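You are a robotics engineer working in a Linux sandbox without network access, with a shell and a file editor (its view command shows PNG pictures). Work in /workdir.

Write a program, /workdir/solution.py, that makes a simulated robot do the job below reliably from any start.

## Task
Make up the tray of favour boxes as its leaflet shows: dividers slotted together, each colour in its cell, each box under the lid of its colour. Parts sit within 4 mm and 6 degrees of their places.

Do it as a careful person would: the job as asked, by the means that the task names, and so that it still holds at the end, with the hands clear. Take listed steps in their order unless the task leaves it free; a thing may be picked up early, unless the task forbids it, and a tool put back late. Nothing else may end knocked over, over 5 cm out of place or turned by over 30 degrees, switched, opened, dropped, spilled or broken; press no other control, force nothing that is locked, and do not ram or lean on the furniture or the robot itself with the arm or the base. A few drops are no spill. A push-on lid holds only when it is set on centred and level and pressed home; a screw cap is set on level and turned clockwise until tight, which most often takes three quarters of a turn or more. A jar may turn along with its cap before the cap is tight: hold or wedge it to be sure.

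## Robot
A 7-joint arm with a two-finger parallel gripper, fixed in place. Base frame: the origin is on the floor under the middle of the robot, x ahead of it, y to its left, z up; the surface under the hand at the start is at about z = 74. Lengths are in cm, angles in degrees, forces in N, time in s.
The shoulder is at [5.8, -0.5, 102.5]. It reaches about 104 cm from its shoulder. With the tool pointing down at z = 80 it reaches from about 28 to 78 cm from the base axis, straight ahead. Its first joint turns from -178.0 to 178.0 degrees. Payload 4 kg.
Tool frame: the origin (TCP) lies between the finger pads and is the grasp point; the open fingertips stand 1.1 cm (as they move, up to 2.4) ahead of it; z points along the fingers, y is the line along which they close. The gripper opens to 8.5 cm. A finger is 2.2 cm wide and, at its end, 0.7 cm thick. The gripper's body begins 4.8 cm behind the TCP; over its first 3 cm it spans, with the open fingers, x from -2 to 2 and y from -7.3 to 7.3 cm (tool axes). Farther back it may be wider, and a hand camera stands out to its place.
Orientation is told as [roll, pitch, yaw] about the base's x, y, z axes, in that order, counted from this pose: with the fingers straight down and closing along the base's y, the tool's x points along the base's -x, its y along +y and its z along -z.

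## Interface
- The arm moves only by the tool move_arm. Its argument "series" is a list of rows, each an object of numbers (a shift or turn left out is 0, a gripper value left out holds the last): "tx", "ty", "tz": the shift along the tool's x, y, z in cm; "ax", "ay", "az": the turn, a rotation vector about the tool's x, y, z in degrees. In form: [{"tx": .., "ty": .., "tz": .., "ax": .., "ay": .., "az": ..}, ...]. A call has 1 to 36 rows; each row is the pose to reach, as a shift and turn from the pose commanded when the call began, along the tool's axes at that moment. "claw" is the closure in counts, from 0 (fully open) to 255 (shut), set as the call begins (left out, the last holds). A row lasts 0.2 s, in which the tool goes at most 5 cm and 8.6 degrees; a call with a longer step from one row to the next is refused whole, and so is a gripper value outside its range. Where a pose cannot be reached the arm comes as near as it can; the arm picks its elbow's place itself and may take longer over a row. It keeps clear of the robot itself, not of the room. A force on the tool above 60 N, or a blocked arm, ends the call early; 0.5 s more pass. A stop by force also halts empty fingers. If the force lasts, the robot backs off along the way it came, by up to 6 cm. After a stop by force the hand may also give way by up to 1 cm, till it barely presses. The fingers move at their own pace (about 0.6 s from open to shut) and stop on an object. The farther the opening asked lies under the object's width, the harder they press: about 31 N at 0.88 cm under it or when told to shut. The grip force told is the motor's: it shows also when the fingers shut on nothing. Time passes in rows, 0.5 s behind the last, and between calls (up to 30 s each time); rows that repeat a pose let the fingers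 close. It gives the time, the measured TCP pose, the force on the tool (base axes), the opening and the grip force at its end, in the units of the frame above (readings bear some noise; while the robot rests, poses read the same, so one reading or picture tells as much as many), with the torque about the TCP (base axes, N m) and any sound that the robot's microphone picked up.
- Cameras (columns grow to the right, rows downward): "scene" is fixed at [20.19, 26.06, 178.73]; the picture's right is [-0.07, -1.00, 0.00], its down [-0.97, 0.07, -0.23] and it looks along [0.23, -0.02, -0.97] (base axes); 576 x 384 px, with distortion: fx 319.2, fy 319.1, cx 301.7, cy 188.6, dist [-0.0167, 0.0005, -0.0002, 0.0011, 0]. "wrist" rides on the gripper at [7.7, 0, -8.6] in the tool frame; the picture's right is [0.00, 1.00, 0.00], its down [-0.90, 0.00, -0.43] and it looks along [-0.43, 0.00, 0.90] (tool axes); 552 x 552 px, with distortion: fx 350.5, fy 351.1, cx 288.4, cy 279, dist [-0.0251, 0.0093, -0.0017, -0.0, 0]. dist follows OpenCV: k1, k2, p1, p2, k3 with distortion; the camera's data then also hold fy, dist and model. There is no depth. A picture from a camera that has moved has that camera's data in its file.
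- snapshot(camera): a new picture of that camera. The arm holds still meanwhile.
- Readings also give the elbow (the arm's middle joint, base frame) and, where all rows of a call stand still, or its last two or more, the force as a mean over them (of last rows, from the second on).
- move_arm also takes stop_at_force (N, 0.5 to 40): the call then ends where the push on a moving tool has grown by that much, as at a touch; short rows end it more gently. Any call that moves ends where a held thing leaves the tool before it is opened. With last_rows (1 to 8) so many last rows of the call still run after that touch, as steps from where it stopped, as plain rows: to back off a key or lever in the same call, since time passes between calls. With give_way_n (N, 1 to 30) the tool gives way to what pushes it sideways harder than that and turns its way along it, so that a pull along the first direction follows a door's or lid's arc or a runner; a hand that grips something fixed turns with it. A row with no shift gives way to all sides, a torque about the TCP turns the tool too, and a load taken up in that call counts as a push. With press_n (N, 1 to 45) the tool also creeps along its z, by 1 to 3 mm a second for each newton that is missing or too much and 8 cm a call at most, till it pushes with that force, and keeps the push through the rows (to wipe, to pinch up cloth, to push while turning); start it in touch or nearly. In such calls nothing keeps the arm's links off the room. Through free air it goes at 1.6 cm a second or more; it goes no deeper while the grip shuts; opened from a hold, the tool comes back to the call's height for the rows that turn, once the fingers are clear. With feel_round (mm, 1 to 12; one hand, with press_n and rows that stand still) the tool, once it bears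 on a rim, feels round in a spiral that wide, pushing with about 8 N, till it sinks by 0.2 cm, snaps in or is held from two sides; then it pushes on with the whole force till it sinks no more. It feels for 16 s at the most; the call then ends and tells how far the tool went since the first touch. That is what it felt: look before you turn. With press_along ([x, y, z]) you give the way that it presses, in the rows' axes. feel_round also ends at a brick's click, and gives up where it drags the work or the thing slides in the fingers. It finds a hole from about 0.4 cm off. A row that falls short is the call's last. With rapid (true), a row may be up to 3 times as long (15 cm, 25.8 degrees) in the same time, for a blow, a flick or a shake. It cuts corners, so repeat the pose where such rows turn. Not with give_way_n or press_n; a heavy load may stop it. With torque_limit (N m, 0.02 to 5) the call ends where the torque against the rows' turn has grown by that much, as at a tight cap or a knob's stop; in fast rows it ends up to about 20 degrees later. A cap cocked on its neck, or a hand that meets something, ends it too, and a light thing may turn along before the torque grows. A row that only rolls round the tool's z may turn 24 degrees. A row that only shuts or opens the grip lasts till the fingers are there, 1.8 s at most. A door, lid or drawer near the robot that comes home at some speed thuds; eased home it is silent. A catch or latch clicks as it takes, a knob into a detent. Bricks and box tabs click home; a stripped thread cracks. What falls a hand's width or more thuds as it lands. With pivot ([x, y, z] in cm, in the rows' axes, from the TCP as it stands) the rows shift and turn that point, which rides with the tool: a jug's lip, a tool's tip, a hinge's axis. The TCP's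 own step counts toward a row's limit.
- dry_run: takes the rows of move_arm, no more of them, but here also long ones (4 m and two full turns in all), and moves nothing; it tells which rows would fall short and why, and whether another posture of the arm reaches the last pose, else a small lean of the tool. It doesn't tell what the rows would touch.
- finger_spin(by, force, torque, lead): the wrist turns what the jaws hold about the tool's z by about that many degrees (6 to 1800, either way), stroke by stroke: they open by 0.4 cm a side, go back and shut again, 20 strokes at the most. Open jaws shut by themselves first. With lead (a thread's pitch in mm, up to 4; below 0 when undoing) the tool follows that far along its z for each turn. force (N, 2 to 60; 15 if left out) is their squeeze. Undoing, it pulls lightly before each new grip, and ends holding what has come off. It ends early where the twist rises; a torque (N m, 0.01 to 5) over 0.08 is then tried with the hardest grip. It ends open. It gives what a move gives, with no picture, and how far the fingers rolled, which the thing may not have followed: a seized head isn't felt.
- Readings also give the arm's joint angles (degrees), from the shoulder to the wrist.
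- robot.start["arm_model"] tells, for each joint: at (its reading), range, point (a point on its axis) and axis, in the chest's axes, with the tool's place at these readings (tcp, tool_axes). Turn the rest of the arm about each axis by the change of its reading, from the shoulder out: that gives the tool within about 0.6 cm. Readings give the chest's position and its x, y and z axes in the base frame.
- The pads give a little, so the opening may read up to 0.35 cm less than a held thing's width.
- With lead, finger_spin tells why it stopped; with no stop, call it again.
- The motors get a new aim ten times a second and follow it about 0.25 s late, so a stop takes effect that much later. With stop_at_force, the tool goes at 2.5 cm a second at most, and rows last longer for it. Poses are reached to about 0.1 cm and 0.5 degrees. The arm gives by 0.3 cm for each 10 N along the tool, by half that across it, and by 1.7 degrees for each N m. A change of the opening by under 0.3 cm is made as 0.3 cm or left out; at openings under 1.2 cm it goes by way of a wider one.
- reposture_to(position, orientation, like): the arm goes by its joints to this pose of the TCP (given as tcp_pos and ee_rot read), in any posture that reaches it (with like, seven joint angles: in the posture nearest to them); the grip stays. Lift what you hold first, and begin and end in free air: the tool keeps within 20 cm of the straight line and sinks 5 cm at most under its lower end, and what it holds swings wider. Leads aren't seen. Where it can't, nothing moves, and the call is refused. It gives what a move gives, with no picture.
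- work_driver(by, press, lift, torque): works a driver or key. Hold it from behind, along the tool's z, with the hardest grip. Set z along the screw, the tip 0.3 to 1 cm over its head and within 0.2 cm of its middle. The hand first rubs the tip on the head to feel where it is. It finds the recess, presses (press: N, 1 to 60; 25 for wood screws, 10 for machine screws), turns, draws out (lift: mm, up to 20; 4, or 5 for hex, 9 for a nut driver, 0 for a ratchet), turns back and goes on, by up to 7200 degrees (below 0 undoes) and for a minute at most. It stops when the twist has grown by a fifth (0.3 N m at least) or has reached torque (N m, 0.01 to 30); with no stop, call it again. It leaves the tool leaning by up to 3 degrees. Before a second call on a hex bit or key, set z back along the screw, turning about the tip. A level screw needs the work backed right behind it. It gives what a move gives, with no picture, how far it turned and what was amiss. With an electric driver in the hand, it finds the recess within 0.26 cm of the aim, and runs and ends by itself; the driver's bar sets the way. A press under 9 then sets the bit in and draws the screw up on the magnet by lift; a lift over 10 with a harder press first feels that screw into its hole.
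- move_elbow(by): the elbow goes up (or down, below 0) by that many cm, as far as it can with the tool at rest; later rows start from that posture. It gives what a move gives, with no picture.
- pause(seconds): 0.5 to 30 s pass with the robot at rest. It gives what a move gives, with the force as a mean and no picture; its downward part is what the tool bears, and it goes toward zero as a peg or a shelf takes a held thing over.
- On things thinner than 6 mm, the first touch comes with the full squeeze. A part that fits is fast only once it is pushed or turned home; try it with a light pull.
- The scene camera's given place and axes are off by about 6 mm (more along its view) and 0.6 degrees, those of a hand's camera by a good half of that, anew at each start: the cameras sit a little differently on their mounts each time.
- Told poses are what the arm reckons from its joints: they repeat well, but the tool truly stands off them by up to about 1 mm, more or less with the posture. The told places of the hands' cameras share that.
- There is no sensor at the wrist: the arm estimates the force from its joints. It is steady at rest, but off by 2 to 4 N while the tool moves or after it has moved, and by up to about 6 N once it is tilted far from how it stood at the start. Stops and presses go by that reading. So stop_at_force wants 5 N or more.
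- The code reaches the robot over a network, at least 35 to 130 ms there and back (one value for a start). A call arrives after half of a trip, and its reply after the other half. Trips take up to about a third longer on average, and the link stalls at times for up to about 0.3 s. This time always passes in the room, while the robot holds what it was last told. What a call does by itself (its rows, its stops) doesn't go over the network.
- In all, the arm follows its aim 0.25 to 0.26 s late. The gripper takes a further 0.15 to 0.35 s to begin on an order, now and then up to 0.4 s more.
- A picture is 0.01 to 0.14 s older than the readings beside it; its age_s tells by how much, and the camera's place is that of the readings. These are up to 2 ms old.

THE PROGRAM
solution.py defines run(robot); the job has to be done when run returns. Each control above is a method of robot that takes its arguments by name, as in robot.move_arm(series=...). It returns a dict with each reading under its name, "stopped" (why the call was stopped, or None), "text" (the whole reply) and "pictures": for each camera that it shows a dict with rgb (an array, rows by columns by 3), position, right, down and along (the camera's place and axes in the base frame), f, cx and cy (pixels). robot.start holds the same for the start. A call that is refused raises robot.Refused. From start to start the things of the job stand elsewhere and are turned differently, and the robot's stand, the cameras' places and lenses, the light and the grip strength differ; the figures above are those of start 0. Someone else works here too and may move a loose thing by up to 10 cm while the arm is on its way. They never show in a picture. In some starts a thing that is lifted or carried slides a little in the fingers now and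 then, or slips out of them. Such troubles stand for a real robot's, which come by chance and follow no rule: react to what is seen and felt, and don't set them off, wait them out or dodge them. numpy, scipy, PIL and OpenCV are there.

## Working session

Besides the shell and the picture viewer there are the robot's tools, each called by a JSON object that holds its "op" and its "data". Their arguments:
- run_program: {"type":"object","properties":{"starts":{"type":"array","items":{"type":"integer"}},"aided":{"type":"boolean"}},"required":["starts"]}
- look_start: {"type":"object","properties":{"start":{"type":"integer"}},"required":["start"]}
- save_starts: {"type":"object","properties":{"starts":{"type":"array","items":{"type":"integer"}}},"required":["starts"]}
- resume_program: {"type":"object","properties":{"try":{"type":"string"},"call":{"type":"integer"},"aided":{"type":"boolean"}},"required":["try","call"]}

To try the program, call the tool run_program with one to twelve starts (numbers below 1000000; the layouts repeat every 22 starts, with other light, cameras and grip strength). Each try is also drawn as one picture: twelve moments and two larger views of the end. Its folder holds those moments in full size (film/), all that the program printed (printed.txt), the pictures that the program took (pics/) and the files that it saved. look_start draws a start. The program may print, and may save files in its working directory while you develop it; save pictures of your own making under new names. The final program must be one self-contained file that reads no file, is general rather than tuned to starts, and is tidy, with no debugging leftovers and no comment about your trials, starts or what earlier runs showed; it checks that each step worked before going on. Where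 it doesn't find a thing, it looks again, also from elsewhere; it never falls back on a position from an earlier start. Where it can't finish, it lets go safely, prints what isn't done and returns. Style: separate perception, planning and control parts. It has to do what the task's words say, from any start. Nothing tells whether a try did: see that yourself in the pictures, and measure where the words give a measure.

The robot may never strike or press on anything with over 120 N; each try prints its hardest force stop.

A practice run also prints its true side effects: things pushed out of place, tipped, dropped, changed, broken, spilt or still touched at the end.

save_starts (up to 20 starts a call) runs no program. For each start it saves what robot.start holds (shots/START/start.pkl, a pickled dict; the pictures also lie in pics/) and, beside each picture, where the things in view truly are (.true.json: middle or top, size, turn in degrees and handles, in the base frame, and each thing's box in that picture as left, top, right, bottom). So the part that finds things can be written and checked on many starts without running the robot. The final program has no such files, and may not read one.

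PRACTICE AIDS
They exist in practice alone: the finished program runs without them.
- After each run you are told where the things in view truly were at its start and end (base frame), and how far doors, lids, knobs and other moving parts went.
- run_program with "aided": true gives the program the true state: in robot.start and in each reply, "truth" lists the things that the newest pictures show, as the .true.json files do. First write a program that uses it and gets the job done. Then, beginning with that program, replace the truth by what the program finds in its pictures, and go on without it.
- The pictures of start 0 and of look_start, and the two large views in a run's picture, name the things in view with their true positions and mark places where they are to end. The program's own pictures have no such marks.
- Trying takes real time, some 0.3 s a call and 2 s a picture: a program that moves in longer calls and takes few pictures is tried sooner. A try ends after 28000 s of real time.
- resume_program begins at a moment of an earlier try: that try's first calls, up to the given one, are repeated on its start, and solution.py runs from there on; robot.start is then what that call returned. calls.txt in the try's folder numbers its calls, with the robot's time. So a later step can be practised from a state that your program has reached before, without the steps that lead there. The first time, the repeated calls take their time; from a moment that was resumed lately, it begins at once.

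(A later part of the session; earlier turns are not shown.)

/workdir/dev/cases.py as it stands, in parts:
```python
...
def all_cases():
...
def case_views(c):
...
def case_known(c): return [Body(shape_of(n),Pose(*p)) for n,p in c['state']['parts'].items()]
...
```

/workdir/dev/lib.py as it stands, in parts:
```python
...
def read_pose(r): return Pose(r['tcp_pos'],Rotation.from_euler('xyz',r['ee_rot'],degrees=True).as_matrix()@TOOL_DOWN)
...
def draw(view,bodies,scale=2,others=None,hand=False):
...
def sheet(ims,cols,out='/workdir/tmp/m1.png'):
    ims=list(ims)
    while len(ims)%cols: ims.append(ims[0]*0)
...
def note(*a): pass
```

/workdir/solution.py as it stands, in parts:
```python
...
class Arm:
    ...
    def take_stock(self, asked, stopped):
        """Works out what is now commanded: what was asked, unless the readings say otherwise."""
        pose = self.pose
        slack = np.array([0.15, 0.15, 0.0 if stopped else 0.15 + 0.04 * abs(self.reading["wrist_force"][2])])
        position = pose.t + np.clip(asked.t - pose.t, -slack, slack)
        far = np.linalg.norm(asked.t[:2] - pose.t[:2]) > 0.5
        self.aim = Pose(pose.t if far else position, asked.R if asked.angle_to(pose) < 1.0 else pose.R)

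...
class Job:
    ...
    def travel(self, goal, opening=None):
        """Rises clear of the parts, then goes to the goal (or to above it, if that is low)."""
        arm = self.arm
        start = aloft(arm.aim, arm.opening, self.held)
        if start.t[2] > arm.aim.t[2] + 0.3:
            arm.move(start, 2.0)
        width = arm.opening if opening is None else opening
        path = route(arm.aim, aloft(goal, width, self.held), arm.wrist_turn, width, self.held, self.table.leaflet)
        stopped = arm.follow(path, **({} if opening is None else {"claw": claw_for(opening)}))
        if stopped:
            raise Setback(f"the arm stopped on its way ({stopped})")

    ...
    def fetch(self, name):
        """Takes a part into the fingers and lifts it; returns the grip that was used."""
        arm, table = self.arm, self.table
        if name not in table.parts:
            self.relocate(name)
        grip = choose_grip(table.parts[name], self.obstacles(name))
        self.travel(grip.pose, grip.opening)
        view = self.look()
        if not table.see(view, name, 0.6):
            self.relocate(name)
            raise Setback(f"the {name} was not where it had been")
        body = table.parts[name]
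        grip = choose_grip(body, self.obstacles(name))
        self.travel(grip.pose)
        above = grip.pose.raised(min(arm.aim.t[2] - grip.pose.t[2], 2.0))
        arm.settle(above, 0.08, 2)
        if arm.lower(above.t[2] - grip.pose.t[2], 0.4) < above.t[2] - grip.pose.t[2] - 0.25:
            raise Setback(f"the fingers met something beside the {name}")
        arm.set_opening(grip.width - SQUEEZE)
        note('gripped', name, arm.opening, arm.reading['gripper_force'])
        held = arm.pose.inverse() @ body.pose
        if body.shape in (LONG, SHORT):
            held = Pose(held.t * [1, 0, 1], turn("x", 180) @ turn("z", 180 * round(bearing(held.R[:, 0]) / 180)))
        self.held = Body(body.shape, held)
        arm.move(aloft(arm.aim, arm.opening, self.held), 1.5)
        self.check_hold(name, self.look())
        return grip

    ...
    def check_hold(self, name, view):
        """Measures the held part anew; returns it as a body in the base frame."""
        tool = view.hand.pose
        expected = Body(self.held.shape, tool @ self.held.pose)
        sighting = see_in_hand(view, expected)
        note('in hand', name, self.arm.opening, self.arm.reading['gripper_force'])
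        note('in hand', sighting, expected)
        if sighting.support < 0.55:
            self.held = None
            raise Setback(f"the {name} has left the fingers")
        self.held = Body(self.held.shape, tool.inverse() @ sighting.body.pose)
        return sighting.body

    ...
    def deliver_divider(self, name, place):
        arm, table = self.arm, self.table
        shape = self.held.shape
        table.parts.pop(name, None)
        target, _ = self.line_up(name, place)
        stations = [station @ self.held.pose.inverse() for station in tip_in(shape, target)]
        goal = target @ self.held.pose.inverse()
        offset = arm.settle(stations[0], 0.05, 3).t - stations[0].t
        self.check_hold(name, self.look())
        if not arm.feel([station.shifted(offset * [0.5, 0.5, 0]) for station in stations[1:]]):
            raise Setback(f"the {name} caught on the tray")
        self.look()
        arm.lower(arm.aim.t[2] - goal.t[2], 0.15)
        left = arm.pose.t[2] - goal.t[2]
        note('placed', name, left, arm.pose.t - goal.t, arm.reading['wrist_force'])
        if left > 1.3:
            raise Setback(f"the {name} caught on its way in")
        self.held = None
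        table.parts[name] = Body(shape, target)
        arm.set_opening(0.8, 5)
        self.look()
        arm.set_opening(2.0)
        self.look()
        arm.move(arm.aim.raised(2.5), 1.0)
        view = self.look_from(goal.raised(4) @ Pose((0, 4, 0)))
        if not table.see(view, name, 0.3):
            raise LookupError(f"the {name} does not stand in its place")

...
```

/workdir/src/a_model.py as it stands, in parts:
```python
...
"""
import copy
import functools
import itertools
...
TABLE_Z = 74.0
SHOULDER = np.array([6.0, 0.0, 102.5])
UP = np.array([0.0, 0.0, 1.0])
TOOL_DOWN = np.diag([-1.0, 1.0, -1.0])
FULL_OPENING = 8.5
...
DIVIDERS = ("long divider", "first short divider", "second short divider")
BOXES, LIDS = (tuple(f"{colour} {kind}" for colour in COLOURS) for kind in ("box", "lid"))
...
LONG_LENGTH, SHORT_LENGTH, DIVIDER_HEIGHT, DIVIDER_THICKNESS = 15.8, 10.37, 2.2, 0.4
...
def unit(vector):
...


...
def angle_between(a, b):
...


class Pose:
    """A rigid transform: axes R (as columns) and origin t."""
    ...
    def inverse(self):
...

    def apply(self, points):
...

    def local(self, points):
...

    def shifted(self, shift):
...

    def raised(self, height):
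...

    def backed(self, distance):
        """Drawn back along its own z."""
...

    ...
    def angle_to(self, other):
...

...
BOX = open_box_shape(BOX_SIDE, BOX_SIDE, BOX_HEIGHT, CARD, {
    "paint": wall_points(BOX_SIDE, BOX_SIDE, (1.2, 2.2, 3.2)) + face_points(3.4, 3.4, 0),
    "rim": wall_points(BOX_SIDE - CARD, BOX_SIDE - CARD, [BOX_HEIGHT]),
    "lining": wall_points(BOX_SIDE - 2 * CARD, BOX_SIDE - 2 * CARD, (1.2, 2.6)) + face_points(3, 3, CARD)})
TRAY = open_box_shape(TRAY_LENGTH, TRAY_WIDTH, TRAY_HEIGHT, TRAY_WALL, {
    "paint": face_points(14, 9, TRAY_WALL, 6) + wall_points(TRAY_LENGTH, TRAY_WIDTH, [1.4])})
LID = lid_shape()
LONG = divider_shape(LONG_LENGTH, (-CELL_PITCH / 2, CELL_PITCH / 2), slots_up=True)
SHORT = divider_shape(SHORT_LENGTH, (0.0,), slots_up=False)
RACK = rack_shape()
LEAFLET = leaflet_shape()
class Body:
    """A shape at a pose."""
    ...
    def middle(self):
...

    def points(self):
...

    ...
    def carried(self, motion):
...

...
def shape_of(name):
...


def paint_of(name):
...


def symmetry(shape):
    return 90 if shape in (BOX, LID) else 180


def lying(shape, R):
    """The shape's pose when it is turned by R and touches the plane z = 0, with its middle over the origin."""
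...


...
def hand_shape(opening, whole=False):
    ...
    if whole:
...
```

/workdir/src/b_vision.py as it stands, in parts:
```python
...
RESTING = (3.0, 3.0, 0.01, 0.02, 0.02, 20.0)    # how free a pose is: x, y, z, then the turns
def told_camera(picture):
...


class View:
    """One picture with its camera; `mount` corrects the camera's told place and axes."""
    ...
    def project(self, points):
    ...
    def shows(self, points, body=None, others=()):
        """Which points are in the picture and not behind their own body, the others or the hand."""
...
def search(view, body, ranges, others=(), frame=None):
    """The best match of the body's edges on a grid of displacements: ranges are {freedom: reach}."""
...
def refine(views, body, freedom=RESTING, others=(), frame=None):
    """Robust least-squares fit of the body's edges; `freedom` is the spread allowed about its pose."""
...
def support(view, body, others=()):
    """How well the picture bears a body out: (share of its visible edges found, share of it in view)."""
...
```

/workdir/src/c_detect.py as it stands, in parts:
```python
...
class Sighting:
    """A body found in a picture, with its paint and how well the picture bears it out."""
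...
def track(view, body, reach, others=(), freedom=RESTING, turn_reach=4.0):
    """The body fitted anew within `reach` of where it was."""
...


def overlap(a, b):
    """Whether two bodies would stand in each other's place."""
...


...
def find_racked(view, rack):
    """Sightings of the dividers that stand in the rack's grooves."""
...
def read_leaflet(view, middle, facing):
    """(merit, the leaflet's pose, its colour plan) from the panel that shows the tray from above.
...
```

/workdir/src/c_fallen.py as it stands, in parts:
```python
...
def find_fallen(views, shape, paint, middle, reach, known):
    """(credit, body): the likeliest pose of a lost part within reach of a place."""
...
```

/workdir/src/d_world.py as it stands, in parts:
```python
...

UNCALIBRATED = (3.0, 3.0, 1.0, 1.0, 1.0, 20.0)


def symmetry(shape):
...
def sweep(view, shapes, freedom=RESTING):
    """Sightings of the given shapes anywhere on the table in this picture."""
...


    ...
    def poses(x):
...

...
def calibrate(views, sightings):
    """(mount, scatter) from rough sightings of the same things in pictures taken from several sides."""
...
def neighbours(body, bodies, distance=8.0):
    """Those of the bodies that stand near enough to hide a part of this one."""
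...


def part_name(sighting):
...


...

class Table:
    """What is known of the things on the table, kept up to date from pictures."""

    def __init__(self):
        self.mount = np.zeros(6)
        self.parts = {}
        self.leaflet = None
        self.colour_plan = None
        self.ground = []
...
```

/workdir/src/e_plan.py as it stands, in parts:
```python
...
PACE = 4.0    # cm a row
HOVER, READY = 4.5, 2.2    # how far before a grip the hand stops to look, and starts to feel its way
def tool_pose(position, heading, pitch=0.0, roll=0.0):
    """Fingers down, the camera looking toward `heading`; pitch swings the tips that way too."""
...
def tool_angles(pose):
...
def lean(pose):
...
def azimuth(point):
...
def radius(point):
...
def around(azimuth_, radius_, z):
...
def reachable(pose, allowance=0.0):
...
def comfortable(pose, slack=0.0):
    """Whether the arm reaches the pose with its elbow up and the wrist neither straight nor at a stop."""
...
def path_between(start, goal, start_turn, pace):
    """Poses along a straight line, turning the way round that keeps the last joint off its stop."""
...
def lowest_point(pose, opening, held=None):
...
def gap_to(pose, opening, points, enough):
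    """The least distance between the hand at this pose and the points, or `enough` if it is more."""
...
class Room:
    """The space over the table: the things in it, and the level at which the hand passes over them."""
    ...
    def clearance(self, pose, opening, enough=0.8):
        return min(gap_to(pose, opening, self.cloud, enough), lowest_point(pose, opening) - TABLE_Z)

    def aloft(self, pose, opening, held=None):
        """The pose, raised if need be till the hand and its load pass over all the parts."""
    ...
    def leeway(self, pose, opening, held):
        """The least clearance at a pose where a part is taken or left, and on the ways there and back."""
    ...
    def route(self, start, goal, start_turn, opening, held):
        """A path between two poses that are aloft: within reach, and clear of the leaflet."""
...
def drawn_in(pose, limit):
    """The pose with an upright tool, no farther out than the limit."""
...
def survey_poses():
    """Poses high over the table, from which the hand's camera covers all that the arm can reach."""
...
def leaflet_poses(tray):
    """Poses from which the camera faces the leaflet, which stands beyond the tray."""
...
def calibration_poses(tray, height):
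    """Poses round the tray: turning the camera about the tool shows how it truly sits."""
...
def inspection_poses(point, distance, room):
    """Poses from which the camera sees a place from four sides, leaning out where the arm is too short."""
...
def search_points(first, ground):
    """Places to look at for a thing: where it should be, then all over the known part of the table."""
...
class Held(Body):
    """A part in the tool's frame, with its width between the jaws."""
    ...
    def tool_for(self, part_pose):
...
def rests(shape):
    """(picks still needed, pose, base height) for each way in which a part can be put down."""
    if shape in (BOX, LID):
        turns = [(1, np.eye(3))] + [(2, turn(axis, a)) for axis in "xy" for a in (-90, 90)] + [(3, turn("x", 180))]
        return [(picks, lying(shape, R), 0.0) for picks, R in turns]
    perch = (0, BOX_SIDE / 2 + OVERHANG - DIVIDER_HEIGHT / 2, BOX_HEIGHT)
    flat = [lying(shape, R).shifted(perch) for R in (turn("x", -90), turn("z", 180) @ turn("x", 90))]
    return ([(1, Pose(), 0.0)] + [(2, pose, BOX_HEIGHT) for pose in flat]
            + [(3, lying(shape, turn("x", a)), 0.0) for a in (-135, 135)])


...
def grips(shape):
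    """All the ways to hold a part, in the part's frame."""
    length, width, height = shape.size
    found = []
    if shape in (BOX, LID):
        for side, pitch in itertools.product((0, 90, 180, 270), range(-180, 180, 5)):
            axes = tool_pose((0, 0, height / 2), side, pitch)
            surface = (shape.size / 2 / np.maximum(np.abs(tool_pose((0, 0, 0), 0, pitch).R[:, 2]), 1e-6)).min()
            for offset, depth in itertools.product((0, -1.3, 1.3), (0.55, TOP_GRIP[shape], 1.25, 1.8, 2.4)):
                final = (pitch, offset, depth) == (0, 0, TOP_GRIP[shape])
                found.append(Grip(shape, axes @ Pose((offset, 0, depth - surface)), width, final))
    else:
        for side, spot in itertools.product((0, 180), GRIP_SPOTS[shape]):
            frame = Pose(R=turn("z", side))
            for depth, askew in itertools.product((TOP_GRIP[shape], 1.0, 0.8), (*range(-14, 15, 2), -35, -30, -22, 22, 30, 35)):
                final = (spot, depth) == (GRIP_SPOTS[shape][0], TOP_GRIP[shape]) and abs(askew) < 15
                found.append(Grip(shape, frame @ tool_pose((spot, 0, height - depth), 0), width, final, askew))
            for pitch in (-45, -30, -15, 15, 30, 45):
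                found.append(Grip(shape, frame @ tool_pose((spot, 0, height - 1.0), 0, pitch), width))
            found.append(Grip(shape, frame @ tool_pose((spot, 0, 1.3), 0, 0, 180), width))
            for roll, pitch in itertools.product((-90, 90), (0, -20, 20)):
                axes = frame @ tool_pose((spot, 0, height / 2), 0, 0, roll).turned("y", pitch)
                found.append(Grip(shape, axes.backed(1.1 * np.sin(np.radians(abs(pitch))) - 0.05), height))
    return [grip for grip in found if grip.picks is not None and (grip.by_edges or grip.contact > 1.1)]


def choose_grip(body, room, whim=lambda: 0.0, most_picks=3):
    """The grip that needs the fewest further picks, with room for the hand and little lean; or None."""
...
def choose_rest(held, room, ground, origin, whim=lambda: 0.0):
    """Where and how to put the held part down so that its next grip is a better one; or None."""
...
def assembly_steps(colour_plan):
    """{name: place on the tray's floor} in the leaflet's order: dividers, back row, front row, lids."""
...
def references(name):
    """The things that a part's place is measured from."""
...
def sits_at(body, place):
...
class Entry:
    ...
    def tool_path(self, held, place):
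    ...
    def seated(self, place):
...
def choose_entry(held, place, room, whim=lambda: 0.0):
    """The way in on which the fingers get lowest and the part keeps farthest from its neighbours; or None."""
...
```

```bash
cd /workdir && python - <<'E'
p='src/e_plan.py'; s=open(p).read()
s=s.replace("for a in (-135, 135)])","for a in (-145, 145)])").replace("tool_pose((spot, 0, 1.3), 0, 0, 180)","tool_pose((spot, 0, 1.0), 0, 0, 180)")
open(p,'w').write(s)

p='src/d_world.py'; s=open(p).read()
s=s.replace('''def symmetry(shape):
    return 90 if shape in (BOX, LID) else 180


''','')
head=s[:s.index('class Table:')]
head=head.replace('''UNCALIBRATED = (3.0, 3.0, 1.0, 1.0, 1.0, 20.0)
''','''UNCALIBRATED = (3.0, 3.0, 1.0, 1.0, 1.0, 20.0)
UNSETTLED = (1.0, 1.0, 0.5, 3.0, 3.0, 5.0)    # how free the pose of a part is that has just been let go
''')
s=head+'''def levelled(body, height):
    """The body as it truly lies if it is about level on a surface of that height; otherwise unchanged."""
    axis = np.abs(body.pose.R[2]).argmax()
    upward = body.pose.R[:, axis] * np.sign(body.pose.R[2, axis])
    R = Rotation.from_rotvec(np.cross(upward, UP)).as_matrix() @ body.pose.R
    level = Body(body.shape, lying(body.shape, R).shifted(np.r_[body.middle[:2], height]))
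    close = angle_between(upward, UP) < 6 and abs(level.middle[2] - body.middle[2]) < 0.31
    return level if close else body


class Table:
    """What is known of the things on the table, kept up to date from pictures.

    `parts` holds each thing as it was last seen; `lost` tells where to look for those in doubt.
    """

    def __init__(self):
        self.mount = np.zeros(6)
        self.parts = {}
        self.lost = {}
        self.leaflet = None
        self.ground = []

    def bodies(self, *but):
        return [body for name, body in self.parts.items() if name not in but]

    def enter(self, name, body):
        """Records where a thing is; what stands in the tray goes along with it."""
        old = self.parts.get(name)
        if name == "tray":
            back = old.pose.R[:, 1] if old else body.middle - SHOULDER
            body = Body(TRAY, body.pose.turned("z", 180 * (body.pose.R[:2, 1] @ back[:2] < 0)))
            for other, part in self.parts.items():
                if old and (np.abs(old.pose.local(part.middle)[:2]) < TRAY.size[:2] / 2).all():
                    self.parts[other] = part.carried(body.pose @ old.pose.inverse())
        self.parts[name] = body
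        self.lost.pop(name, None)

    def doubt(self, name):
        self.lost[name] = self.parts[name].middle

    def take_in(self, views, wanted):
        """Enters the wanted things that the pictures show standing on the table; returns their names."""
        screens = [self.leaflet] if self.leaflet else []
        shapes = [shape for shape in (TRAY, RACK, BOX, LID) if shape in map(shape_of, wanted)]
        sightings = []
        for sighting in sorted((s for view in views for s in sweep(view, shapes)), key=lambda s: -s.merit):
            name = part_name(sighting)
            repeated = any(name == part_name(s) and np.linalg.norm(s.body.middle - sighting.body.middle) < 0.5
                           for s in sightings)
            if not repeated and sighting.view.shows(sighting.body.middle[None], None, screens)[0]:
                sightings.append(sighting)
        rated = sorted(((confirm(s, views, screens), s) for s in sightings), key=lambda pair: -pair[0])
        found = {}
        for credit, sighting in rated:
            name = part_name(sighting)
            if name not in found and credit > 0.42 and not any(overlap(sighting.body, b) for b in found.values()):
                found[name] = sighting.body
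        names = [name for name in found if name in wanted]
        for name in names:
            self.enter(name, found[name])
        return names

    def take_in_dividers(self, views):
        """Enters the dividers, if one of the pictures shows all three standing in the rack."""
        rack = self.parts["rack"]
        for view in sorted(views, key=lambda v: -unit(rack.middle - v.camera.t) @ v.camera.R[:, 2]):
            if view.shows(rack.points()).mean() > 0.7:
                bodies = sorted((sighting.body for sighting in find_racked(view, rack)),
                                key=lambda body: (body.shape is SHORT, np.linalg.norm(body.middle - SHOULDER)))
                if [body.shape for body in bodies] == [LONG, SHORT, SHORT]:
                    self.parts.update(zip(DIVIDERS, bodies))
                    return

    def see(self, views, name, reach, held=(), freedom=RESTING):
        """Looks for a thing near its known place and updates that; tells whether it was seen."""
        body = self.parts[name]
        others = neighbours(body, self.bodies(name)) + list(held)
        sightings = [Sighting(view, track(view, body, reach, others, freedom), others) for view in views]
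        for sighting in sightings: note(name, sighting, body)
        good = [s for s in sightings if s.support > 0.68 and s.colour in (None, paint_of(name))
                and s.in_view > (0.1 if name == "tray" else 0.25)]
        if good:
            self.enter(name, max(good, key=lambda s: s.support + 0.3 * s.in_view).body)
        return bool(good)

    def in_sight(self, views, name):
        """Whether at least two of the pictures should show most of a thing."""
        body = self.parts[name]
        others = neighbours(body, self.bodies(name))
        return sum(support(view, body, others)[1] > 0.7 for view in views) >= 2

    def review(self, views, names):
        """Brings those of the things up to date that the pictures should show."""
        moved = [name for name in names
                 if name in self.parts and self.in_sight(views, name) and not self.see(views, name, 0.8)]
        if moved:
            self.take_in(views, moved)

    def rediscover(self, views, name, middle, reach):
        """Searches the pictures for a lost thing; returns how sure the best guess is, and its place."""
        if name in ("tray", "rack"):
            seen = name in self.parts and self.see(views, name, 0.8) or self.take_in(views, [name])
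            return float(bool(seen)), middle
        known = self.bodies(name)
        credit, body = find_fallen(views, shape_of(name), paint_of(name), middle, reach, known)
        note('fallen', name, credit, body.middle, body.pose.tilt)
        if credit > 0.6:
            self.enter(name, levelled(body, TABLE_Z))
        return credit, body.middle


def see_in_hand(view, body):
    """A sighting of a held body: it may have slid along the pads, or turned between them."""
    frame = Pose(view.hand.pose.apply([0, 0, 1.7]), view.hand.pose.R)
    thin = body.shape in (LONG, SHORT)
    freedom = (0.3, 0.1, 0.02, 0.1, 0.2, 0.4) if thin else (0.5, 0.1, 0.5, 0.4, 5.0, 0.4)
    ranges = {0: 0.5, 1: 0.15} if thin else {0: 0.25, 1: 0.15}
    sighting = Sighting(view, refine([view], search(view, body, ranges, (), frame), freedom, (), frame))
    if sighting.support < 0.8 and not thin:
        slid = search(view, body, {0: 1.2, 2: 0.9, 4: 14}, (), frame)
        slid = search(view, slid, {0: 0.1, 1: 0.15, 2: 0.1}, (), frame)
        sighting = max(sighting, Sighting(view, refine([view], slid, freedom, (), frame)), key=lambda s: s.support)
    return sighting
'''
open(p,'w').write(s)
E
cat > src/f_control.py <<'E'


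# ======================================================================================
# Control: the arm and its gripper
# ======================================================================================

SQUEEZE = 0.3    # how far under a part's width the jaws are driven
TOUCH = 5.0    # N


class Setback(Exception):
    """A step did not work out; it may be tried again."""


class Dropped(Setback):
    """The jaws have lost their load."""


def claw_for(opening):
    return int(np.clip(round(255 * (1 - opening / FULL_OPENING)), 0, 255))


class Arm:
    """Moves the tool to poses in the base frame, and keeps track of the pose last commanded."""

    def __init__(self, robot):
        self.robot = robot
        self.reading = robot.start
        self.aim = self.pose
        self.load_width = None
        self.tool_in_camera = told_camera(robot.start["pictures"]["wrist"]).inverse() @ self.pose

    @property
    def pose(self):
        turned = Rotation.from_euler("xyz", self.reading["ee_rot"], degrees=True).as_matrix()
        return Pose(self.reading["tcp_pos"], turned @ TOOL_DOWN)

    @property
    def opening(self):
        return self.reading["grip_width"]

    @property
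    def wrist_turn(self):
        turn_ = wrist_turn(self.aim)
        return turn_ + 360 * round((self.reading["joint angles"][6] - turn_) / 360)

    def follow(self, poses, **options):
        """Runs through the poses; returns False if a touch that was asked for ended the move early."""
        for first in range(0, len(poses), 20):
            part = poses[first:first + 20]
            steps = [self.aim.inverse() @ pose for pose in part]
            rows = [np.r_[step.t, Rotation.from_matrix(step.R).as_rotvec(degrees=True)].tolist() for step in steps]
            try:
                self.reading = self.robot.move_arm(
                    series=[dict(zip(("tx", "ty", "tz", "ax", "ay", "az"), row)) for row in rows], **options)
            except self.robot.Refused as refusal:
                raise Setback(f"a move was refused ({refusal})") from refusal
            stopped = self.reading["stopped"]
            self.take_stock(part[-1], stopped)
            if self.load_width and (self.opening < self.load_width - 0.18 or "left the tool" in (stopped or "")):
                self.load_width = None
                raise Dropped("the jaws are empty")
            if stopped and "stop_at_force" in options:
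                return False
            if stopped or np.linalg.norm(self.aim.t - part[-1].t) > 2.5 or self.aim.angle_to(part[-1]) > 8:
                raise Setback(f"the arm did not get to its goal ({stopped or 'out of reach'})")
        return True

    def take_stock(self, asked, stopped):
        """Works out what is now commanded: what was asked, unless the readings say otherwise."""
        pose = self.pose
        slack = np.array([0.15, 0.15, 0.0 if stopped else 0.15 + 0.04 * abs(self.reading["wrist_force"][2])])
        position = pose.t + np.clip(asked.t - pose.t, -slack, slack)
        far = np.linalg.norm(asked.t[:2] - pose.t[:2]) > 0.5
        self.aim = Pose(pose.t if far else position, asked.R if asked.angle_to(pose) < 1.0 else pose.R)

    def move(self, goal, pace=PACE):
        self.follow(path_between(self.aim, goal, self.wrist_turn, pace))

    def settle(self, goal, tolerance):
        """Moves to the goal and corrects by the readings; returns by how much the aim had to be off it."""
        aim = goal
        for _ in range(3):
            self.move(aim, 2.5)
            error = np.cross(goal.R[:, 2], np.cross(goal.t - self.pose.t, goal.R[:, 2]))
            note('settle', error, self.pose.angle_to(goal))
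            if np.linalg.norm(error) < tolerance:
                break
            aim = aim.shifted(0.6 * np.clip(error, -0.2, 0.2))
        if np.linalg.norm(goal.t - self.pose.t) > 0.4 or self.pose.angle_to(goal) > 2.5:
            raise Setback("the arm cannot hold the pose")
        return self.aim.t - goal.t

    def feel(self, stations, step=0.15):
        """Goes slowly through the stations; returns False if it touched something on the way."""
        path = [self.aim]
        for station in stations:
            a, b = path[-1], station
            turning = Rotation.from_matrix(a.R.T @ b.R).as_rotvec()
            count = int(np.ceil(max(np.linalg.norm(b.t - a.t) / step, a.angle_to(b) / 1.5, 0.1)))
            path += [Pose(a.t + k * (b.t - a.t), a.R @ Rotation.from_rotvec(k * turning).as_matrix())
                     for k in np.arange(1, count + 1) / count]
        free = self.follow(path[1:], stop_at_force=TOUCH)
        note('feel', free, self.pose.t - path[-1].t, self.reading['wrist_force'])
        return free

    def grip(self, width):
        """Shuts the jaws on a part of that width, and checks that they hold it."""
        self.load_width = width
        self.follow([self.aim], claw=claw_for(width - SQUEEZE))
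        note('gripped', self.opening, self.reading['gripper_force'])
        if self.opening > width + 0.35:
            raise Setback("the part is not square in the jaws")

    def open(self, width, rows=1):
        self.load_width = None
        self.follow([self.aim] * rows, claw=claw_for(width))

    def picture(self):
        """(the hand camera's picture, the hand as a body)"""
        picture = self.robot.snapshot(camera="wrist")["pictures"]["wrist"]
        return picture, Body(hand_shape(self.opening), told_camera(picture) @ self.tool_in_camera)
E
cat > src/g_job.py <<'E'


# ======================================================================================
# The job
# ======================================================================================

PATIENCE = 14    # setbacks, and picks, that are put up with for each part


class Unfinished(Exception):
    """The job cannot be taken any further."""


class Job:
    def __init__(self, robot):
        self.arm = Arm(robot)
        self.table = Table()
        self.steps = {}
        self.carried = None    # the name of the part in the fingers
        self.grasp = self.held = None    # that part in the tool's frame: as it was taken, and as last seen
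        self.setbacks = collections.Counter()
        self.picks = collections.Counter()
        self.random = np.random.default_rng(0)

    # ---- Getting about and looking ----

    def room(self, *but):
        table = self.table
        return Room(table.bodies(*but), table.leaflet, uncertain=not self.steps or bool(table.lost))

    def whim(self, name):
        """Noise for the planner's ratings, so that a way that has failed is not simply repeated."""
        return lambda: self.random.normal(0, 0.1 * min(self.setbacks[name], 5))

    def travel(self, goal, opening=None):
        """Rises clear of the parts, then goes to the goal (or to above it, if that is low)."""
        arm, room = self.arm, self.room()
        start = room.aloft(arm.aim, arm.opening, self.held)
        if start.t[2] > arm.aim.t[2] + 0.3:
            arm.move(start if reachable(start, 1) else drawn_in(start, 66), 1.5)
        width = opening or arm.opening
        path = room.route(arm.aim, room.aloft(goal, width, self.held), arm.wrist_turn, width, self.held)
        arm.follow(path, **({"claw": claw_for(opening)} if opening else {}))

    def look_from(self, pose, opening=None):
        self.travel(pose, opening)
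        return View(*self.arm.picture(), self.table.mount)

    def tour(self, poses):
        """Pictures from as many of the poses as the arm gets to."""
        views = []
        for pose in poses:
            with contextlib.suppress(Setback):
                views.append(self.look_from(pose, FULL_OPENING))
        return views

    def inspect(self, point, distance=28):
        return self.tour(inspection_poses(point, distance, self.room()))

    # ---- Getting to know the table ----

    def survey(self):
        """Reads the leaflet, calibrates the camera and finds everything on the table."""
        table = self.table
        self.travel(Pose((*self.arm.aim.t[:2], TABLE_Z + 34), self.arm.aim.R), FULL_OPENING)
        views, rough = [], []

        def add_views(poses):
            for view in self.tour(poses):
                views.append(view)
                rough.extend(sweep(view, (TRAY, BOX, LID), UNCALIBRATED))
            return [sighting for sighting in rough if sighting.body.shape is TRAY]

        trays = add_views(survey_poses()) or add_views([pose.turned("z", 90) for pose in survey_poses()])
        if not trays:
            raise Unfinished("the tray was not found")
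        tray = max(trays, key=lambda sighting: sighting.merit).body
        colour_plan = self.study_leaflet(tray)
        self.travel(tool_pose(np.r_[tray.middle[:2], TABLE_Z + 34], azimuth(tray.middle) - 180))
        for height in (11, 14):
            add_views(calibration_poses(tray, height))
            table.mount, scatter = calibrate(views, rough)
            if scatter < 0.7:
                break
        table.take_in(views, ("tray", "rack") + BOXES + LIDS)
        table.ground = [body.pose.t[:2] for body in table.bodies() + [tray]]
        if "rack" in table.parts:
            table.take_in_dividers(views)
        self.steps = assembly_steps(colour_plan)
        for name in ("tray", "rack", *self.steps):
            if name not in table.parts:
                table.lost[name] = table.parts.get("rack", tray).middle if name in DIVIDERS else tray.middle
        note('survey', table.mount, scatter, len(table.parts))

    def study_leaflet(self, tray):
        """Finds the leaflet; returns the colours of the cells, back row first."""
        readings = []
        for pose in leaflet_poses(tray):
            facing = azimuth(pose.t)
            readings += [read_leaflet(view, around(facing, 88, TABLE_Z), facing - 90) for view in self.tour([pose])]
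            if readings and readings[-1][0] > 0.7:
                break
        merit, board, colour_plan = max(readings, key=lambda reading: reading[0], default=(0, None, None))
        note('leaflet', merit, colour_plan, board and board.t, board and board.yaw)
        if merit < 0.35:
            raise Unfinished("the leaflet could not be read")
        self.table.leaflet = Body(LEAFLET, board)
        return colour_plan

    def find(self, name):
        """Looks for a lost thing, first where it should be, and takes stock of what lies round it."""
        table = self.table
        for point in search_points(table.lost[name], table.ground):
            for distance, reach in ((28, 13), (22, 5)):
                views = self.inspect(point, distance)
                if len(views) < 2:
                    break
                table.review(views, [other for other in ("tray", "rack") if other != name])
                credit, point = table.rediscover(views, name, point, reach)
                if name not in table.lost:
                    table.review(views, [other for other in self.steps if other != name and not self.in_place(other)])
                    self.square_up(name)
                    return
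                if credit < 0.42:
                    break
        raise Unfinished(f"the {name} was not found")

    def confirm(self, view, name, reach, held=(), freedom=RESTING):
        if not self.table.see([view], name, reach, held, freedom):
            self.table.doubt(name)
            raise Setback(f"the {name} is not where it should be")

    def place_of(self, name):
        return place_of(name, self.steps, self.table.parts)

    def in_place(self, name):
        table = self.table
        return (name in table.parts and name not in table.lost and "tray" in table.parts
                and sits_at(table.parts[name], self.place_of(name)))

    def square_up(self, name):
        """Takes the noise out of the height and tilt of a part that sits in its place."""
        if name in self.steps and self.in_place(name):
            self.table.parts[name] = levelled(self.table.parts[name], self.place_of(name).t[2])

    # ---- Handling a part ----

    def fetch(self, name, grip):
        """Takes a part into the fingers."""
        arm, table = self.arm, self.table
        planned = table.parts[name]
        view = self.look_from((planned.pose @ grip.on_part).backed(HOVER), grip.opening)
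        self.confirm(view, name, 0.6)
        if np.linalg.norm(table.parts[name].middle - planned.middle) > 0.3:
            raise Setback(f"the {name} has shifted")
        goal = table.parts[name].pose @ grip.on_part
        if np.linalg.norm(arm.aim.t - goal.backed(HOVER).t) > 0.5:
            arm.move(goal.backed(HOVER), 2.0)
        offset = arm.settle(goal.backed(READY), 0.08)
        free = arm.feel([goal.backed(-0.35 * grip.by_edges).shifted(offset)], 0.2 if grip.by_edges else 0.4)
        if goal.local(arm.pose.t)[2] < -0.3:
            table.doubt(name)
            raise Setback(f"the fingers met something beside the {name}")
        if grip.by_edges and not free:
            arm.move(arm.aim.backed(0.15))
        miss = arm.pose.local(goal.t) * (1, 0, 1)
        self.grasp = self.held = Held(grip.held.shape, grip.held.pose.shifted(miss), grip.held.width)
        self.carried = name
        self.picks[name] += 1
        del table.parts[name]
        arm.grip(grip.held.width)

    def check_hold(self, view):
        """Measures the held part anew; returns it as a body in the base frame."""
        tool = view.hand.pose
        sighting = see_in_hand(view, self.grasp.carried(tool))
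        note('in hand', sighting, self.grasp.carried(tool))
        if sighting.support < 0.55:
            raise Setback(f"the {self.carried} does not sit in the fingers as it should")
        self.held = Held(self.held.shape, tool.inverse() @ sighting.body.pose, self.held.width)
        return sighting.body

    def let_go(self, pose):
        """Opens the jaws on a part that is to stay at this pose, and draws back; a divider first comes to rest."""
        arm, held = self.arm, self.held
        self.table.parts[self.carried] = Body(held.shape, pose)
        self.table.doubt(self.carried)
        self.carried = self.grasp = self.held = None
        if held.width == DIVIDER_THICKNESS:
            arm.open(0.8, 5)
        arm.open(held.width + (1.6 if held.width == DIVIDER_THICKNESS else 0.9))
        arm.move(arm.aim.backed(READY), 1.0)
        del self.table.lost[self.table.last_name]

    def put_down(self):
        """Sets the held part down on a free place, as nearly upright as this grip allows."""
        arm, table, name = self.arm, self.table, self.carried
        rest = choose_rest(self.held, self.room(), table.ground, arm.aim.t, self.whim(name))
        if rest is None:
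            raise Setback(f"there is no room to put the {name} down")
        view = self.look_from(self.held.tool_for(rest.pose))
        with contextlib.suppress(Setback):
            self.check_hold(view)
        goal = self.held.tool_for(rest.pose)
        arm.settle(goal.raised(1.5), 0.08)
        arm.feel([goal.raised(-0.6)])
        early = arm.pose.t[2] - goal.t[2] > 0.8
        self.let_go(rest.pose)
        if early:
            table.doubt(name)

    def plan_entry(self):
        name = self.carried
        place = self.place_of(name)
        entry = choose_entry(self.held, place, self.room(), self.whim(name))
        if entry is None:
            raise Setback(f"the {name} cannot be brought to its place with this grip")
        return entry, place

    def deliver(self):
        """Sets the held part into its place, and checks that it sits there."""
        arm, name = self.arm, self.carried
        entry, place = self.plan_entry()
        aside = 6.6 if name not in DIVIDERS else 0.0
        view = self.look_from(self.held.tool_for(entry.seated(place)) @ Pose((-aside, 0, 0)))
        load = self.check_hold(view)
        for reference in references(name):
            self.confirm(view, reference, 0.5, [load])
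        place = self.place_of(name)
        path = entry.tool_path(self.held, place)
        self.travel(path[0])
        offset = arm.settle(path[0], 0.05)
        self.check_hold(View(*arm.picture(), self.table.mount))
        if np.linalg.norm(entry.tool_path(self.held, place)[0].t - path[0].t) > 0.25:
            raise Setback(f"the {name} has slid in the fingers")
        goal = self.held.tool_for(entry.seated(place))
        if not arm.feel([pose.shifted(offset * (0.5, 0.5, 0)) for pose in path[1:]]):
            raise Setback(f"the {name} caught at the mouth of its place")
        arm.feel([Pose((*arm.aim.t[:2], goal.t[2] + entry.fall), arm.aim.R)])
        note('placed', name, entry.corner, entry.fall, arm.pose.t - goal.t, arm.reading['wrist_force'])
        if arm.pose.t[2] - goal.t[2] > max(entry.fall + 0.25, entry.depth - 0.95):
            raise Setback(f"the {name} caught on its way in")
        self.let_go(entry.seated(place))
        view = self.look_from(goal.raised(4) @ Pose((0, 4 * (name in DIVIDERS), 0)))
        self.confirm(view, name, 0.3, freedom=RESTING if name in DIVIDERS else UNSETTLED)
        if not self.in_place(name):
            self.table.doubt(name)
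            raise Setback(f"the {name} does not sit in its place")
        self.square_up(name)

    def install(self, name):
        """Takes a part, and sets it into its place if the grip is good for that."""
        grip = choose_grip(self.table.parts[name], self.room(name), self.whim(name))
        note('=====', name, grip and (grip.picks, tool_angles(self.table.parts[name].pose @ grip.on_part), grip.opening))
        if grip is None:
            raise Unfinished(f"the fingers cannot get at the {name}")
        self.fetch(name, grip)
        if grip.picks == 0:
            self.deliver()

    # ---- The whole job ----

    def left_to_do(self):
        return [name for name in self.steps if not self.in_place(name)]

    def audit(self):
        """Looks at the finished tray from all sides; lids that are not seen to sit are put in doubt."""
        table = self.table
        views = self.inspect(table.parts["tray"].middle, 24)
        table.review(views, ["tray"])
        for name in LIDS:
            if not (table.see(views, name, 0.3, freedom=UNSETTLED) and self.in_place(name)):
                table.doubt(name)
            self.square_up(name)

    def act(self):
        """Does the next thing that the state of the table calls for; returns False when all is done."""
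        table = self.table
        if self.carried:
            self.put_down()
        elif table.lost:
            self.find(next(iter(table.lost)))
        elif self.left_to_do():
            self.install(self.left_to_do()[0])
        else:
            self.audit()
            return bool(table.lost)
        return True

    def work(self):
        self.survey()
        for _ in range(PATIENCE * len(self.steps)):
            name = self.carried or (self.left_to_do() or ["tray"])[0]
            if max(self.setbacks[name], self.picks[name]) > PATIENCE:
                raise Unfinished(f"the {name} does not go into its place")
            try:
                if not self.act():
                    return
            except Setback as setback:
                note('SETBACK', name, setback)
                self.setbacks[name] += 1
                if isinstance(setback, Dropped):
                    self.table.lost[self.carried] = self.held.carried(self.arm.pose).middle
                    self.carried = self.grasp = self.held = None
        raise Unfinished("too many steps had to be repeated")

    def stand_down(self):
        """Puts down what is in the fingers, and takes the open hand up and away."""
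        arm = self.arm
        for _ in range(3):
            with contextlib.suppress(Setback):
                if self.carried and arm.load_width:
                    self.put_down()
        self.held = None
        with contextlib.suppress(Setback):
            self.travel(drawn_in(Pose((*arm.aim.t[:2], TABLE_Z + 24), arm.aim.R), 55), FULL_OPENING)


def run(robot):
    job = Job(robot)
    try:
        job.work()
        print("The tray is made up.")
    except (Unfinished, Setback) as trouble:
        print(f"Stopped: {trouble}. Not in place: {', '.join(job.left_to_do()) or 'everything'}.")
    finally:
        job.stand_down()
E
python - <<'E'
p='/workdir/src/a_model.py'; s=open(p).read()
s=s.replace("import copy\n","import collections\nimport contextlib\nimport copy\n")
open(p,'w').write(s)
p='/workdir/src/g_job.py'; s=open(p).read()
s=s.replace('''        self.table.parts[self.carried] = Body(held.shape, pose)
        self.table.doubt(self.carried)
''','''        self.table.enter(self.carried, Body(held.shape, pose))
''').replace('''        del self.table.lost[self.table.last_name]
''','')
open(p,'w').write(s)
E
cat > dev/t16.py <<'E'
exec(open('/workdir/dev/lib.py').read())
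import time
for sh in (BOX,LID,LONG,SHORT):
    t=time.time(); G=grips(sh); print(len(G),collections.Counter(g.picks for g in G),len(sh.cloud),'%.1fs'%(time.time()-t))
C,S=pickle.load(open('/workdir/runs/012_start8/log.pkl','rb'))
err=[]
for c in C:
    r=c[2]
    if 'joint angles' in r and c[0]=='move_arm':
        p=read_pose(r)
        if not comfortable(p): err.append((np.round(r['joint angles'][4:]).tolist(),round(radius(p.t)),round(lean(p))))
print(len(err),err[:12])
s=S[0]; P={n:Body(shape_of(n),Pose(*p)) for n,p in s['parts'].items()}; L=Body(LEAFLET,Pose(*s['leaflet']))
for n,b in P.items():
    if n in ('tray','rack'): continue
    t=time.time(); room=Room([o for o in P.values() if o is not b],L); g=choose_grip(b,room); t1=time.time()-t
    out=[n,'r %.0f'%radius(b.middle),g and g.picks,g and tool_angles(b.pose@g.on_part).round(),'%.1f'%g.contact,'%.1fs'%t1]
    if g.picks:
        t=time.time(); r=choose_rest(g.held,room,s['ground'],b.middle); out+=[r.middle.round(1),r.pose.tilt,'%.1fs'%(time.time()-t)]
    print(*out)
E
python dev/t16.py
```

```text
3328 Counter({2: 1588, 1: 1024, 3: 712, 0: 4}) 1482 0.8s
2160 Counter({2: 1492, 1: 368, 3: 296, 0: 4}) 952 0.8s
750 Counter({1: 650, 2: 60, 0: 30, 3: 10}) 576 0.1s
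600 Counter({1: 514, 2: 48, 0: 30, 3: 8}) 440 0.1s
0 []
blue lid r 54 0 [-173.   -0.    0.] 1.8 0.1s
white lid r 67 0 [-140.   -0.   -0.] 1.8 0.1s
yellow lid r 39 0 [-160.    0.    0.] 1.8 0.1s
green lid r 62 0 [-144.   -0.   -0.] 1.8 0.1s
white box r 58 0 [-137.   -0.   -0.] 2.2 0.1s
red lid r 72 1 [-175.   -0.    0.] 1.8 0.2s [71.6  6.9 74.8] 0.0 1.2s
pink lid r 86 1 [-179.  -30.   -0.] 1.2 0.1s [71.  11.5 74.8] 0.0 0.9s
blue box r 45 0 [-150.   -0.    0.] 2.2 0.1s
pink box r 66 0 [-129.    0.   -0.] 2.2 0.1s
yellow box r 64 0 [-90.   0.  -0.] 2.2 0.1s
red box r 51 0 [-120.   -0.    0.] 2.2 0.1s
green box r 43 0 [-172.    0.   -0.] 2.2 0.1s
long divider r 70 0 [-62.   0.  -0.] 3.1 0.2s
first short divider r 62 0 [-62.   0.  -0.] 3.1 0.2s
second short divider r 66 0 [-62.   0.  -0.] 3.1 0.3s
```

```bash
cd /workdir && python - <<'E'
p='/workdir/src/e_plan.py'; s=open(p).read()
s=s.replace('''        return min(gap_to(pose, opening, self.cloud, enough), lowest_point(pose, opening) - TABLE_Z)
''','''        """The hand's room at this pose; the table's height is well known, so less will do there."""
        return min(gap_to(pose, opening, self.cloud, enough), 2 * (lowest_point(pose, opening) - TABLE_Z) - 0.15)
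''')
open(p,'w').write(s)
E
cat > dev/t17.py <<'E'
exec(open('/workdir/dev/cases.py').read().split("if __name__")[0])
import time
F='/workdir/tmp/fallen.pkl'; cache=pickle.load(open(F,'rb')) if os.path.exists(F) else {}
for c in all_cases():
    if not c['true'] or len(sys.argv)>1 and c['id'] not in sys.argv[1:]: continue
    known=case_known(c); sh=shape_of(c['name'])
    if c['id'] not in cache:
        b=find_fallen(case_views(c),sh,paint_of(c['name']),c['point'],13,known)[1]; cache[c['id']]=(b.pose.t,b.pose.R); pickle.dump(cache,open(F,'wb'))
    b=levelled(Body(sh,Pose(*cache[c['id']])),TABLE_Z); room=Room(known,Body(LEAFLET,Pose(*c['state']['leaflet'])))
    out=[c['id'],c['name'][:10],'z%.1f t%.0f'%(b.middle[2],b.pose.tilt)]; t=time.time()
    for k in range(5):
        g=choose_grip(b,room)
        if g is None: out.append('NO GRIP'); break
        p=b.pose@g.on_part
        out.append('[%d %s c%.1f l%.1f]'%(g.picks,tool_angles(p)[1:].round().astype(int),g.contact,room.leeway(p,g.opening,g.held)))
        if g.picks==0: break
        b=choose_rest(g.held,room,c['state']['ground'],b.middle)
        if b is None: out.append('NO REST'); break
        out.append('-> t%.0f z%.1f %s'%(b.pose.tilt,b.middle[2],tool_angles(g.held.tool_for(b.pose))[1:].round().astype(int)))
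    print(*out,'%.0fs'%(time.time()-t))
E
python dev/t17.py
```

```text
12.0 red lid z74.8 t0 [0 [0 0] c1.8 l0.8] 1s
12.1 white lid z79.1 t0 [0 [0 0] c1.8 l0.8] 0s
12.2 green lid z74.8 t180 [2 [40  0] c1.3 l0.8] -> t90 z76.6 [-50   0] [1 [30  0] c1.7 l0.8] -> t0 z74.8 [-60   0] [0 [0 0] c1.8 l0.8] 5s
12.3 pink lid z74.8 t0 [0 [0 0] c1.8 l0.8] 0s
13.0 red lid z79.1 t0 [0 [0 0] c1.8 l0.8] 0s
13.1 white lid z74.8 t0 [0 [0 0] c1.8 l0.8] 0s
13.2 green lid z74.8 t180 [2 [40  0] c1.3 l0.8] -> t90 z76.6 [-50   0] [1 [35  0] c1.8 l0.8] -> t0 z74.8 [-55   0] [0 [0 0] c1.8 l0.8] 4s
13.3 pink lid z80.0 t21 [0 [-19 -10] c1.8 l0.8] 0s
13.4 yellow lid z79.8 t78 NO GRIP 1s
13.5 blue lid z74.8 t0 [0 [0 0] c1.8 l0.8] 0s
14.0 red lid z74.8 t0 [0 [0 0] c1.8 l0.8] 0s
14.1 white lid z79.1 t1 [0 [-1  0] c1.8 l0.8] 0s
14.2 green lid z74.8 t0 [0 [0 0] c1.8 l0.8] 0s
14.3 pink lid z74.8 t0 [0 [0 0] c1.8 l0.8] 0s
14.4 yellow lid z75.8 t18 [0 [-11 -15] c1.8 l0.8] 0s
14.5 blue lid z79.9 t29 [0 [19 23] c1.8 l0.5] 0s
15.0 long divid z74.5 t78 NO GRIP 0s
15.1 first shor z76.7 t16 [0 [16  0] c3.1 l0.8] 0s
15.2 second sho z76.6 t15 [0 [15  0] c3.1 l0.8] 0s
15.3 red box z76.4 t90 [2 [0 0] c4.3 l0.8] -> t90 z76.4 [0 0] [1 [30  0] c2.3 l0.8] -> t0 z76.0 [-60   0] [0 [0 0] c2.2 l0.8] 4s
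15.4 white box z77.6 t1 [0 [-1  0] c2.2 l0.8] 0s
15.5 red lid z74.8 t0 [0 [0 0] c1.8 l0.8] 0s
15.6 white lid z74.8 t0 [0 [0 0] c1.8 l0.8] 0s
15.7 pink lid z76.4 t0 [0 [0 0] c1.8 l0.8] 0s
17.0 long divid z77.4 t91 [2 [0 1] c0.4 l0.8] -> t90 z78.2 [0 0] [1 [ 0 55] c3.1 l0.6] -> t0 z75.1 [0 0] [0 [0 0] c3.1 l0.8] 2s
17.1 red box z76.0 t0 [0 [0 0] c2.2 l0.8] 0s
17.2 red lid z75.9 t18 [0 [-13 -13] c1.8 l0.8] 0s
17.3 white lid z76.0 t150 [2 [-25   0] c2.8 l0.8] -> t90 z76.6 [35  0] [1 [35  0] c1.8 l0.8] -> t0 z74.8 [-55   0] [0 [0 0] c1.8 l0.8] 4s
18.0 second sho z75.5 t72 NO GRIP 0s
18.1 yellow box z76.0 t0 [0 [0 0] c2.2 l0.8] 0s
18.2 white box z76.4 t90 [1 [30  0] c2.3 l0.8] -> t0 z76.0 [-60   0] [0 [0 0] c2.2 l0.8] 2s
18.3 blue box z77.3 t68 [1 [-22  -8] c4.6 l0.8] -> t0 z76.0 [45  0] [0 [0 0] c2.2 l0.8] 2s
18.4 pink box z78.5 t0 [0 [0 0] c2.2 l0.8] 0s
18.5 white lid z74.8 t0 [0 [0 0] c1.8 l0.8] 0s
```

```bash
cd /workdir && cat > dev/t18.py <<'E'
exec(open('/workdir/dev/cases.py').read().split("if __name__")[0])
cache=pickle.load(open('/workdir/tmp/fallen.pkl','rb')); ims=[]
for c in all_cases():
    if c['id'] not in sys.argv[1:]: continue
    known=case_known(c); b=Body(shape_of(c['name']),Pose(*cache[c['id']])); V=case_views(c)
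    print(c['id'],c['true'],b.middle,b.pose.R[2],radius(b.middle))
    for v in V[:3]:
        im=draw(v,[b],2,known); x,y=(v.project(b.middle)*2).astype(int); x=np.clip(x,220,1104-220); y=np.clip(y,170,1104-170)
        ims.append(im[y-170:y+170,x-220:x+220])
sheet(ims,3)
E
python dev/t18.py 13.4 15.0 18.0
```

```text
13.4 {'name': 'yellow favour box lid', 'centre': [47.0, 30.9, 79.8], 'size': [5.2, 5.2, 1.6], 'yaw': 72.0, 'tilt': 78, 'foot_top_z': [76.0, 83.6]} [46.938 30.908 79.805] [ 0.696 -0.686  0.211] 51.295280263299205
15.0 {'name': 'long slotted divider', 'centre': [46.5, 30.5, 74.4], 'size': [15.8, 0.4, 2.2], 'yaw': -41.0, 'tilt': 75, 'foot_top_z': [74.0, 74.9]} [46.572 30.581 74.518] [-0.006  0.976  0.216] 50.8057103235038
18.0 {'name': 'short slotted divider', 'centre': [53.1, 43.0, 75.6], 'size': [10.4, 0.4, 2.2], 'yaw': -58.0, 'tilt': 107, 'foot_top_z': [75.0, 76.1]} [53.11  42.914 75.502] [-0.016  0.949  0.316] 63.725387426476715
```

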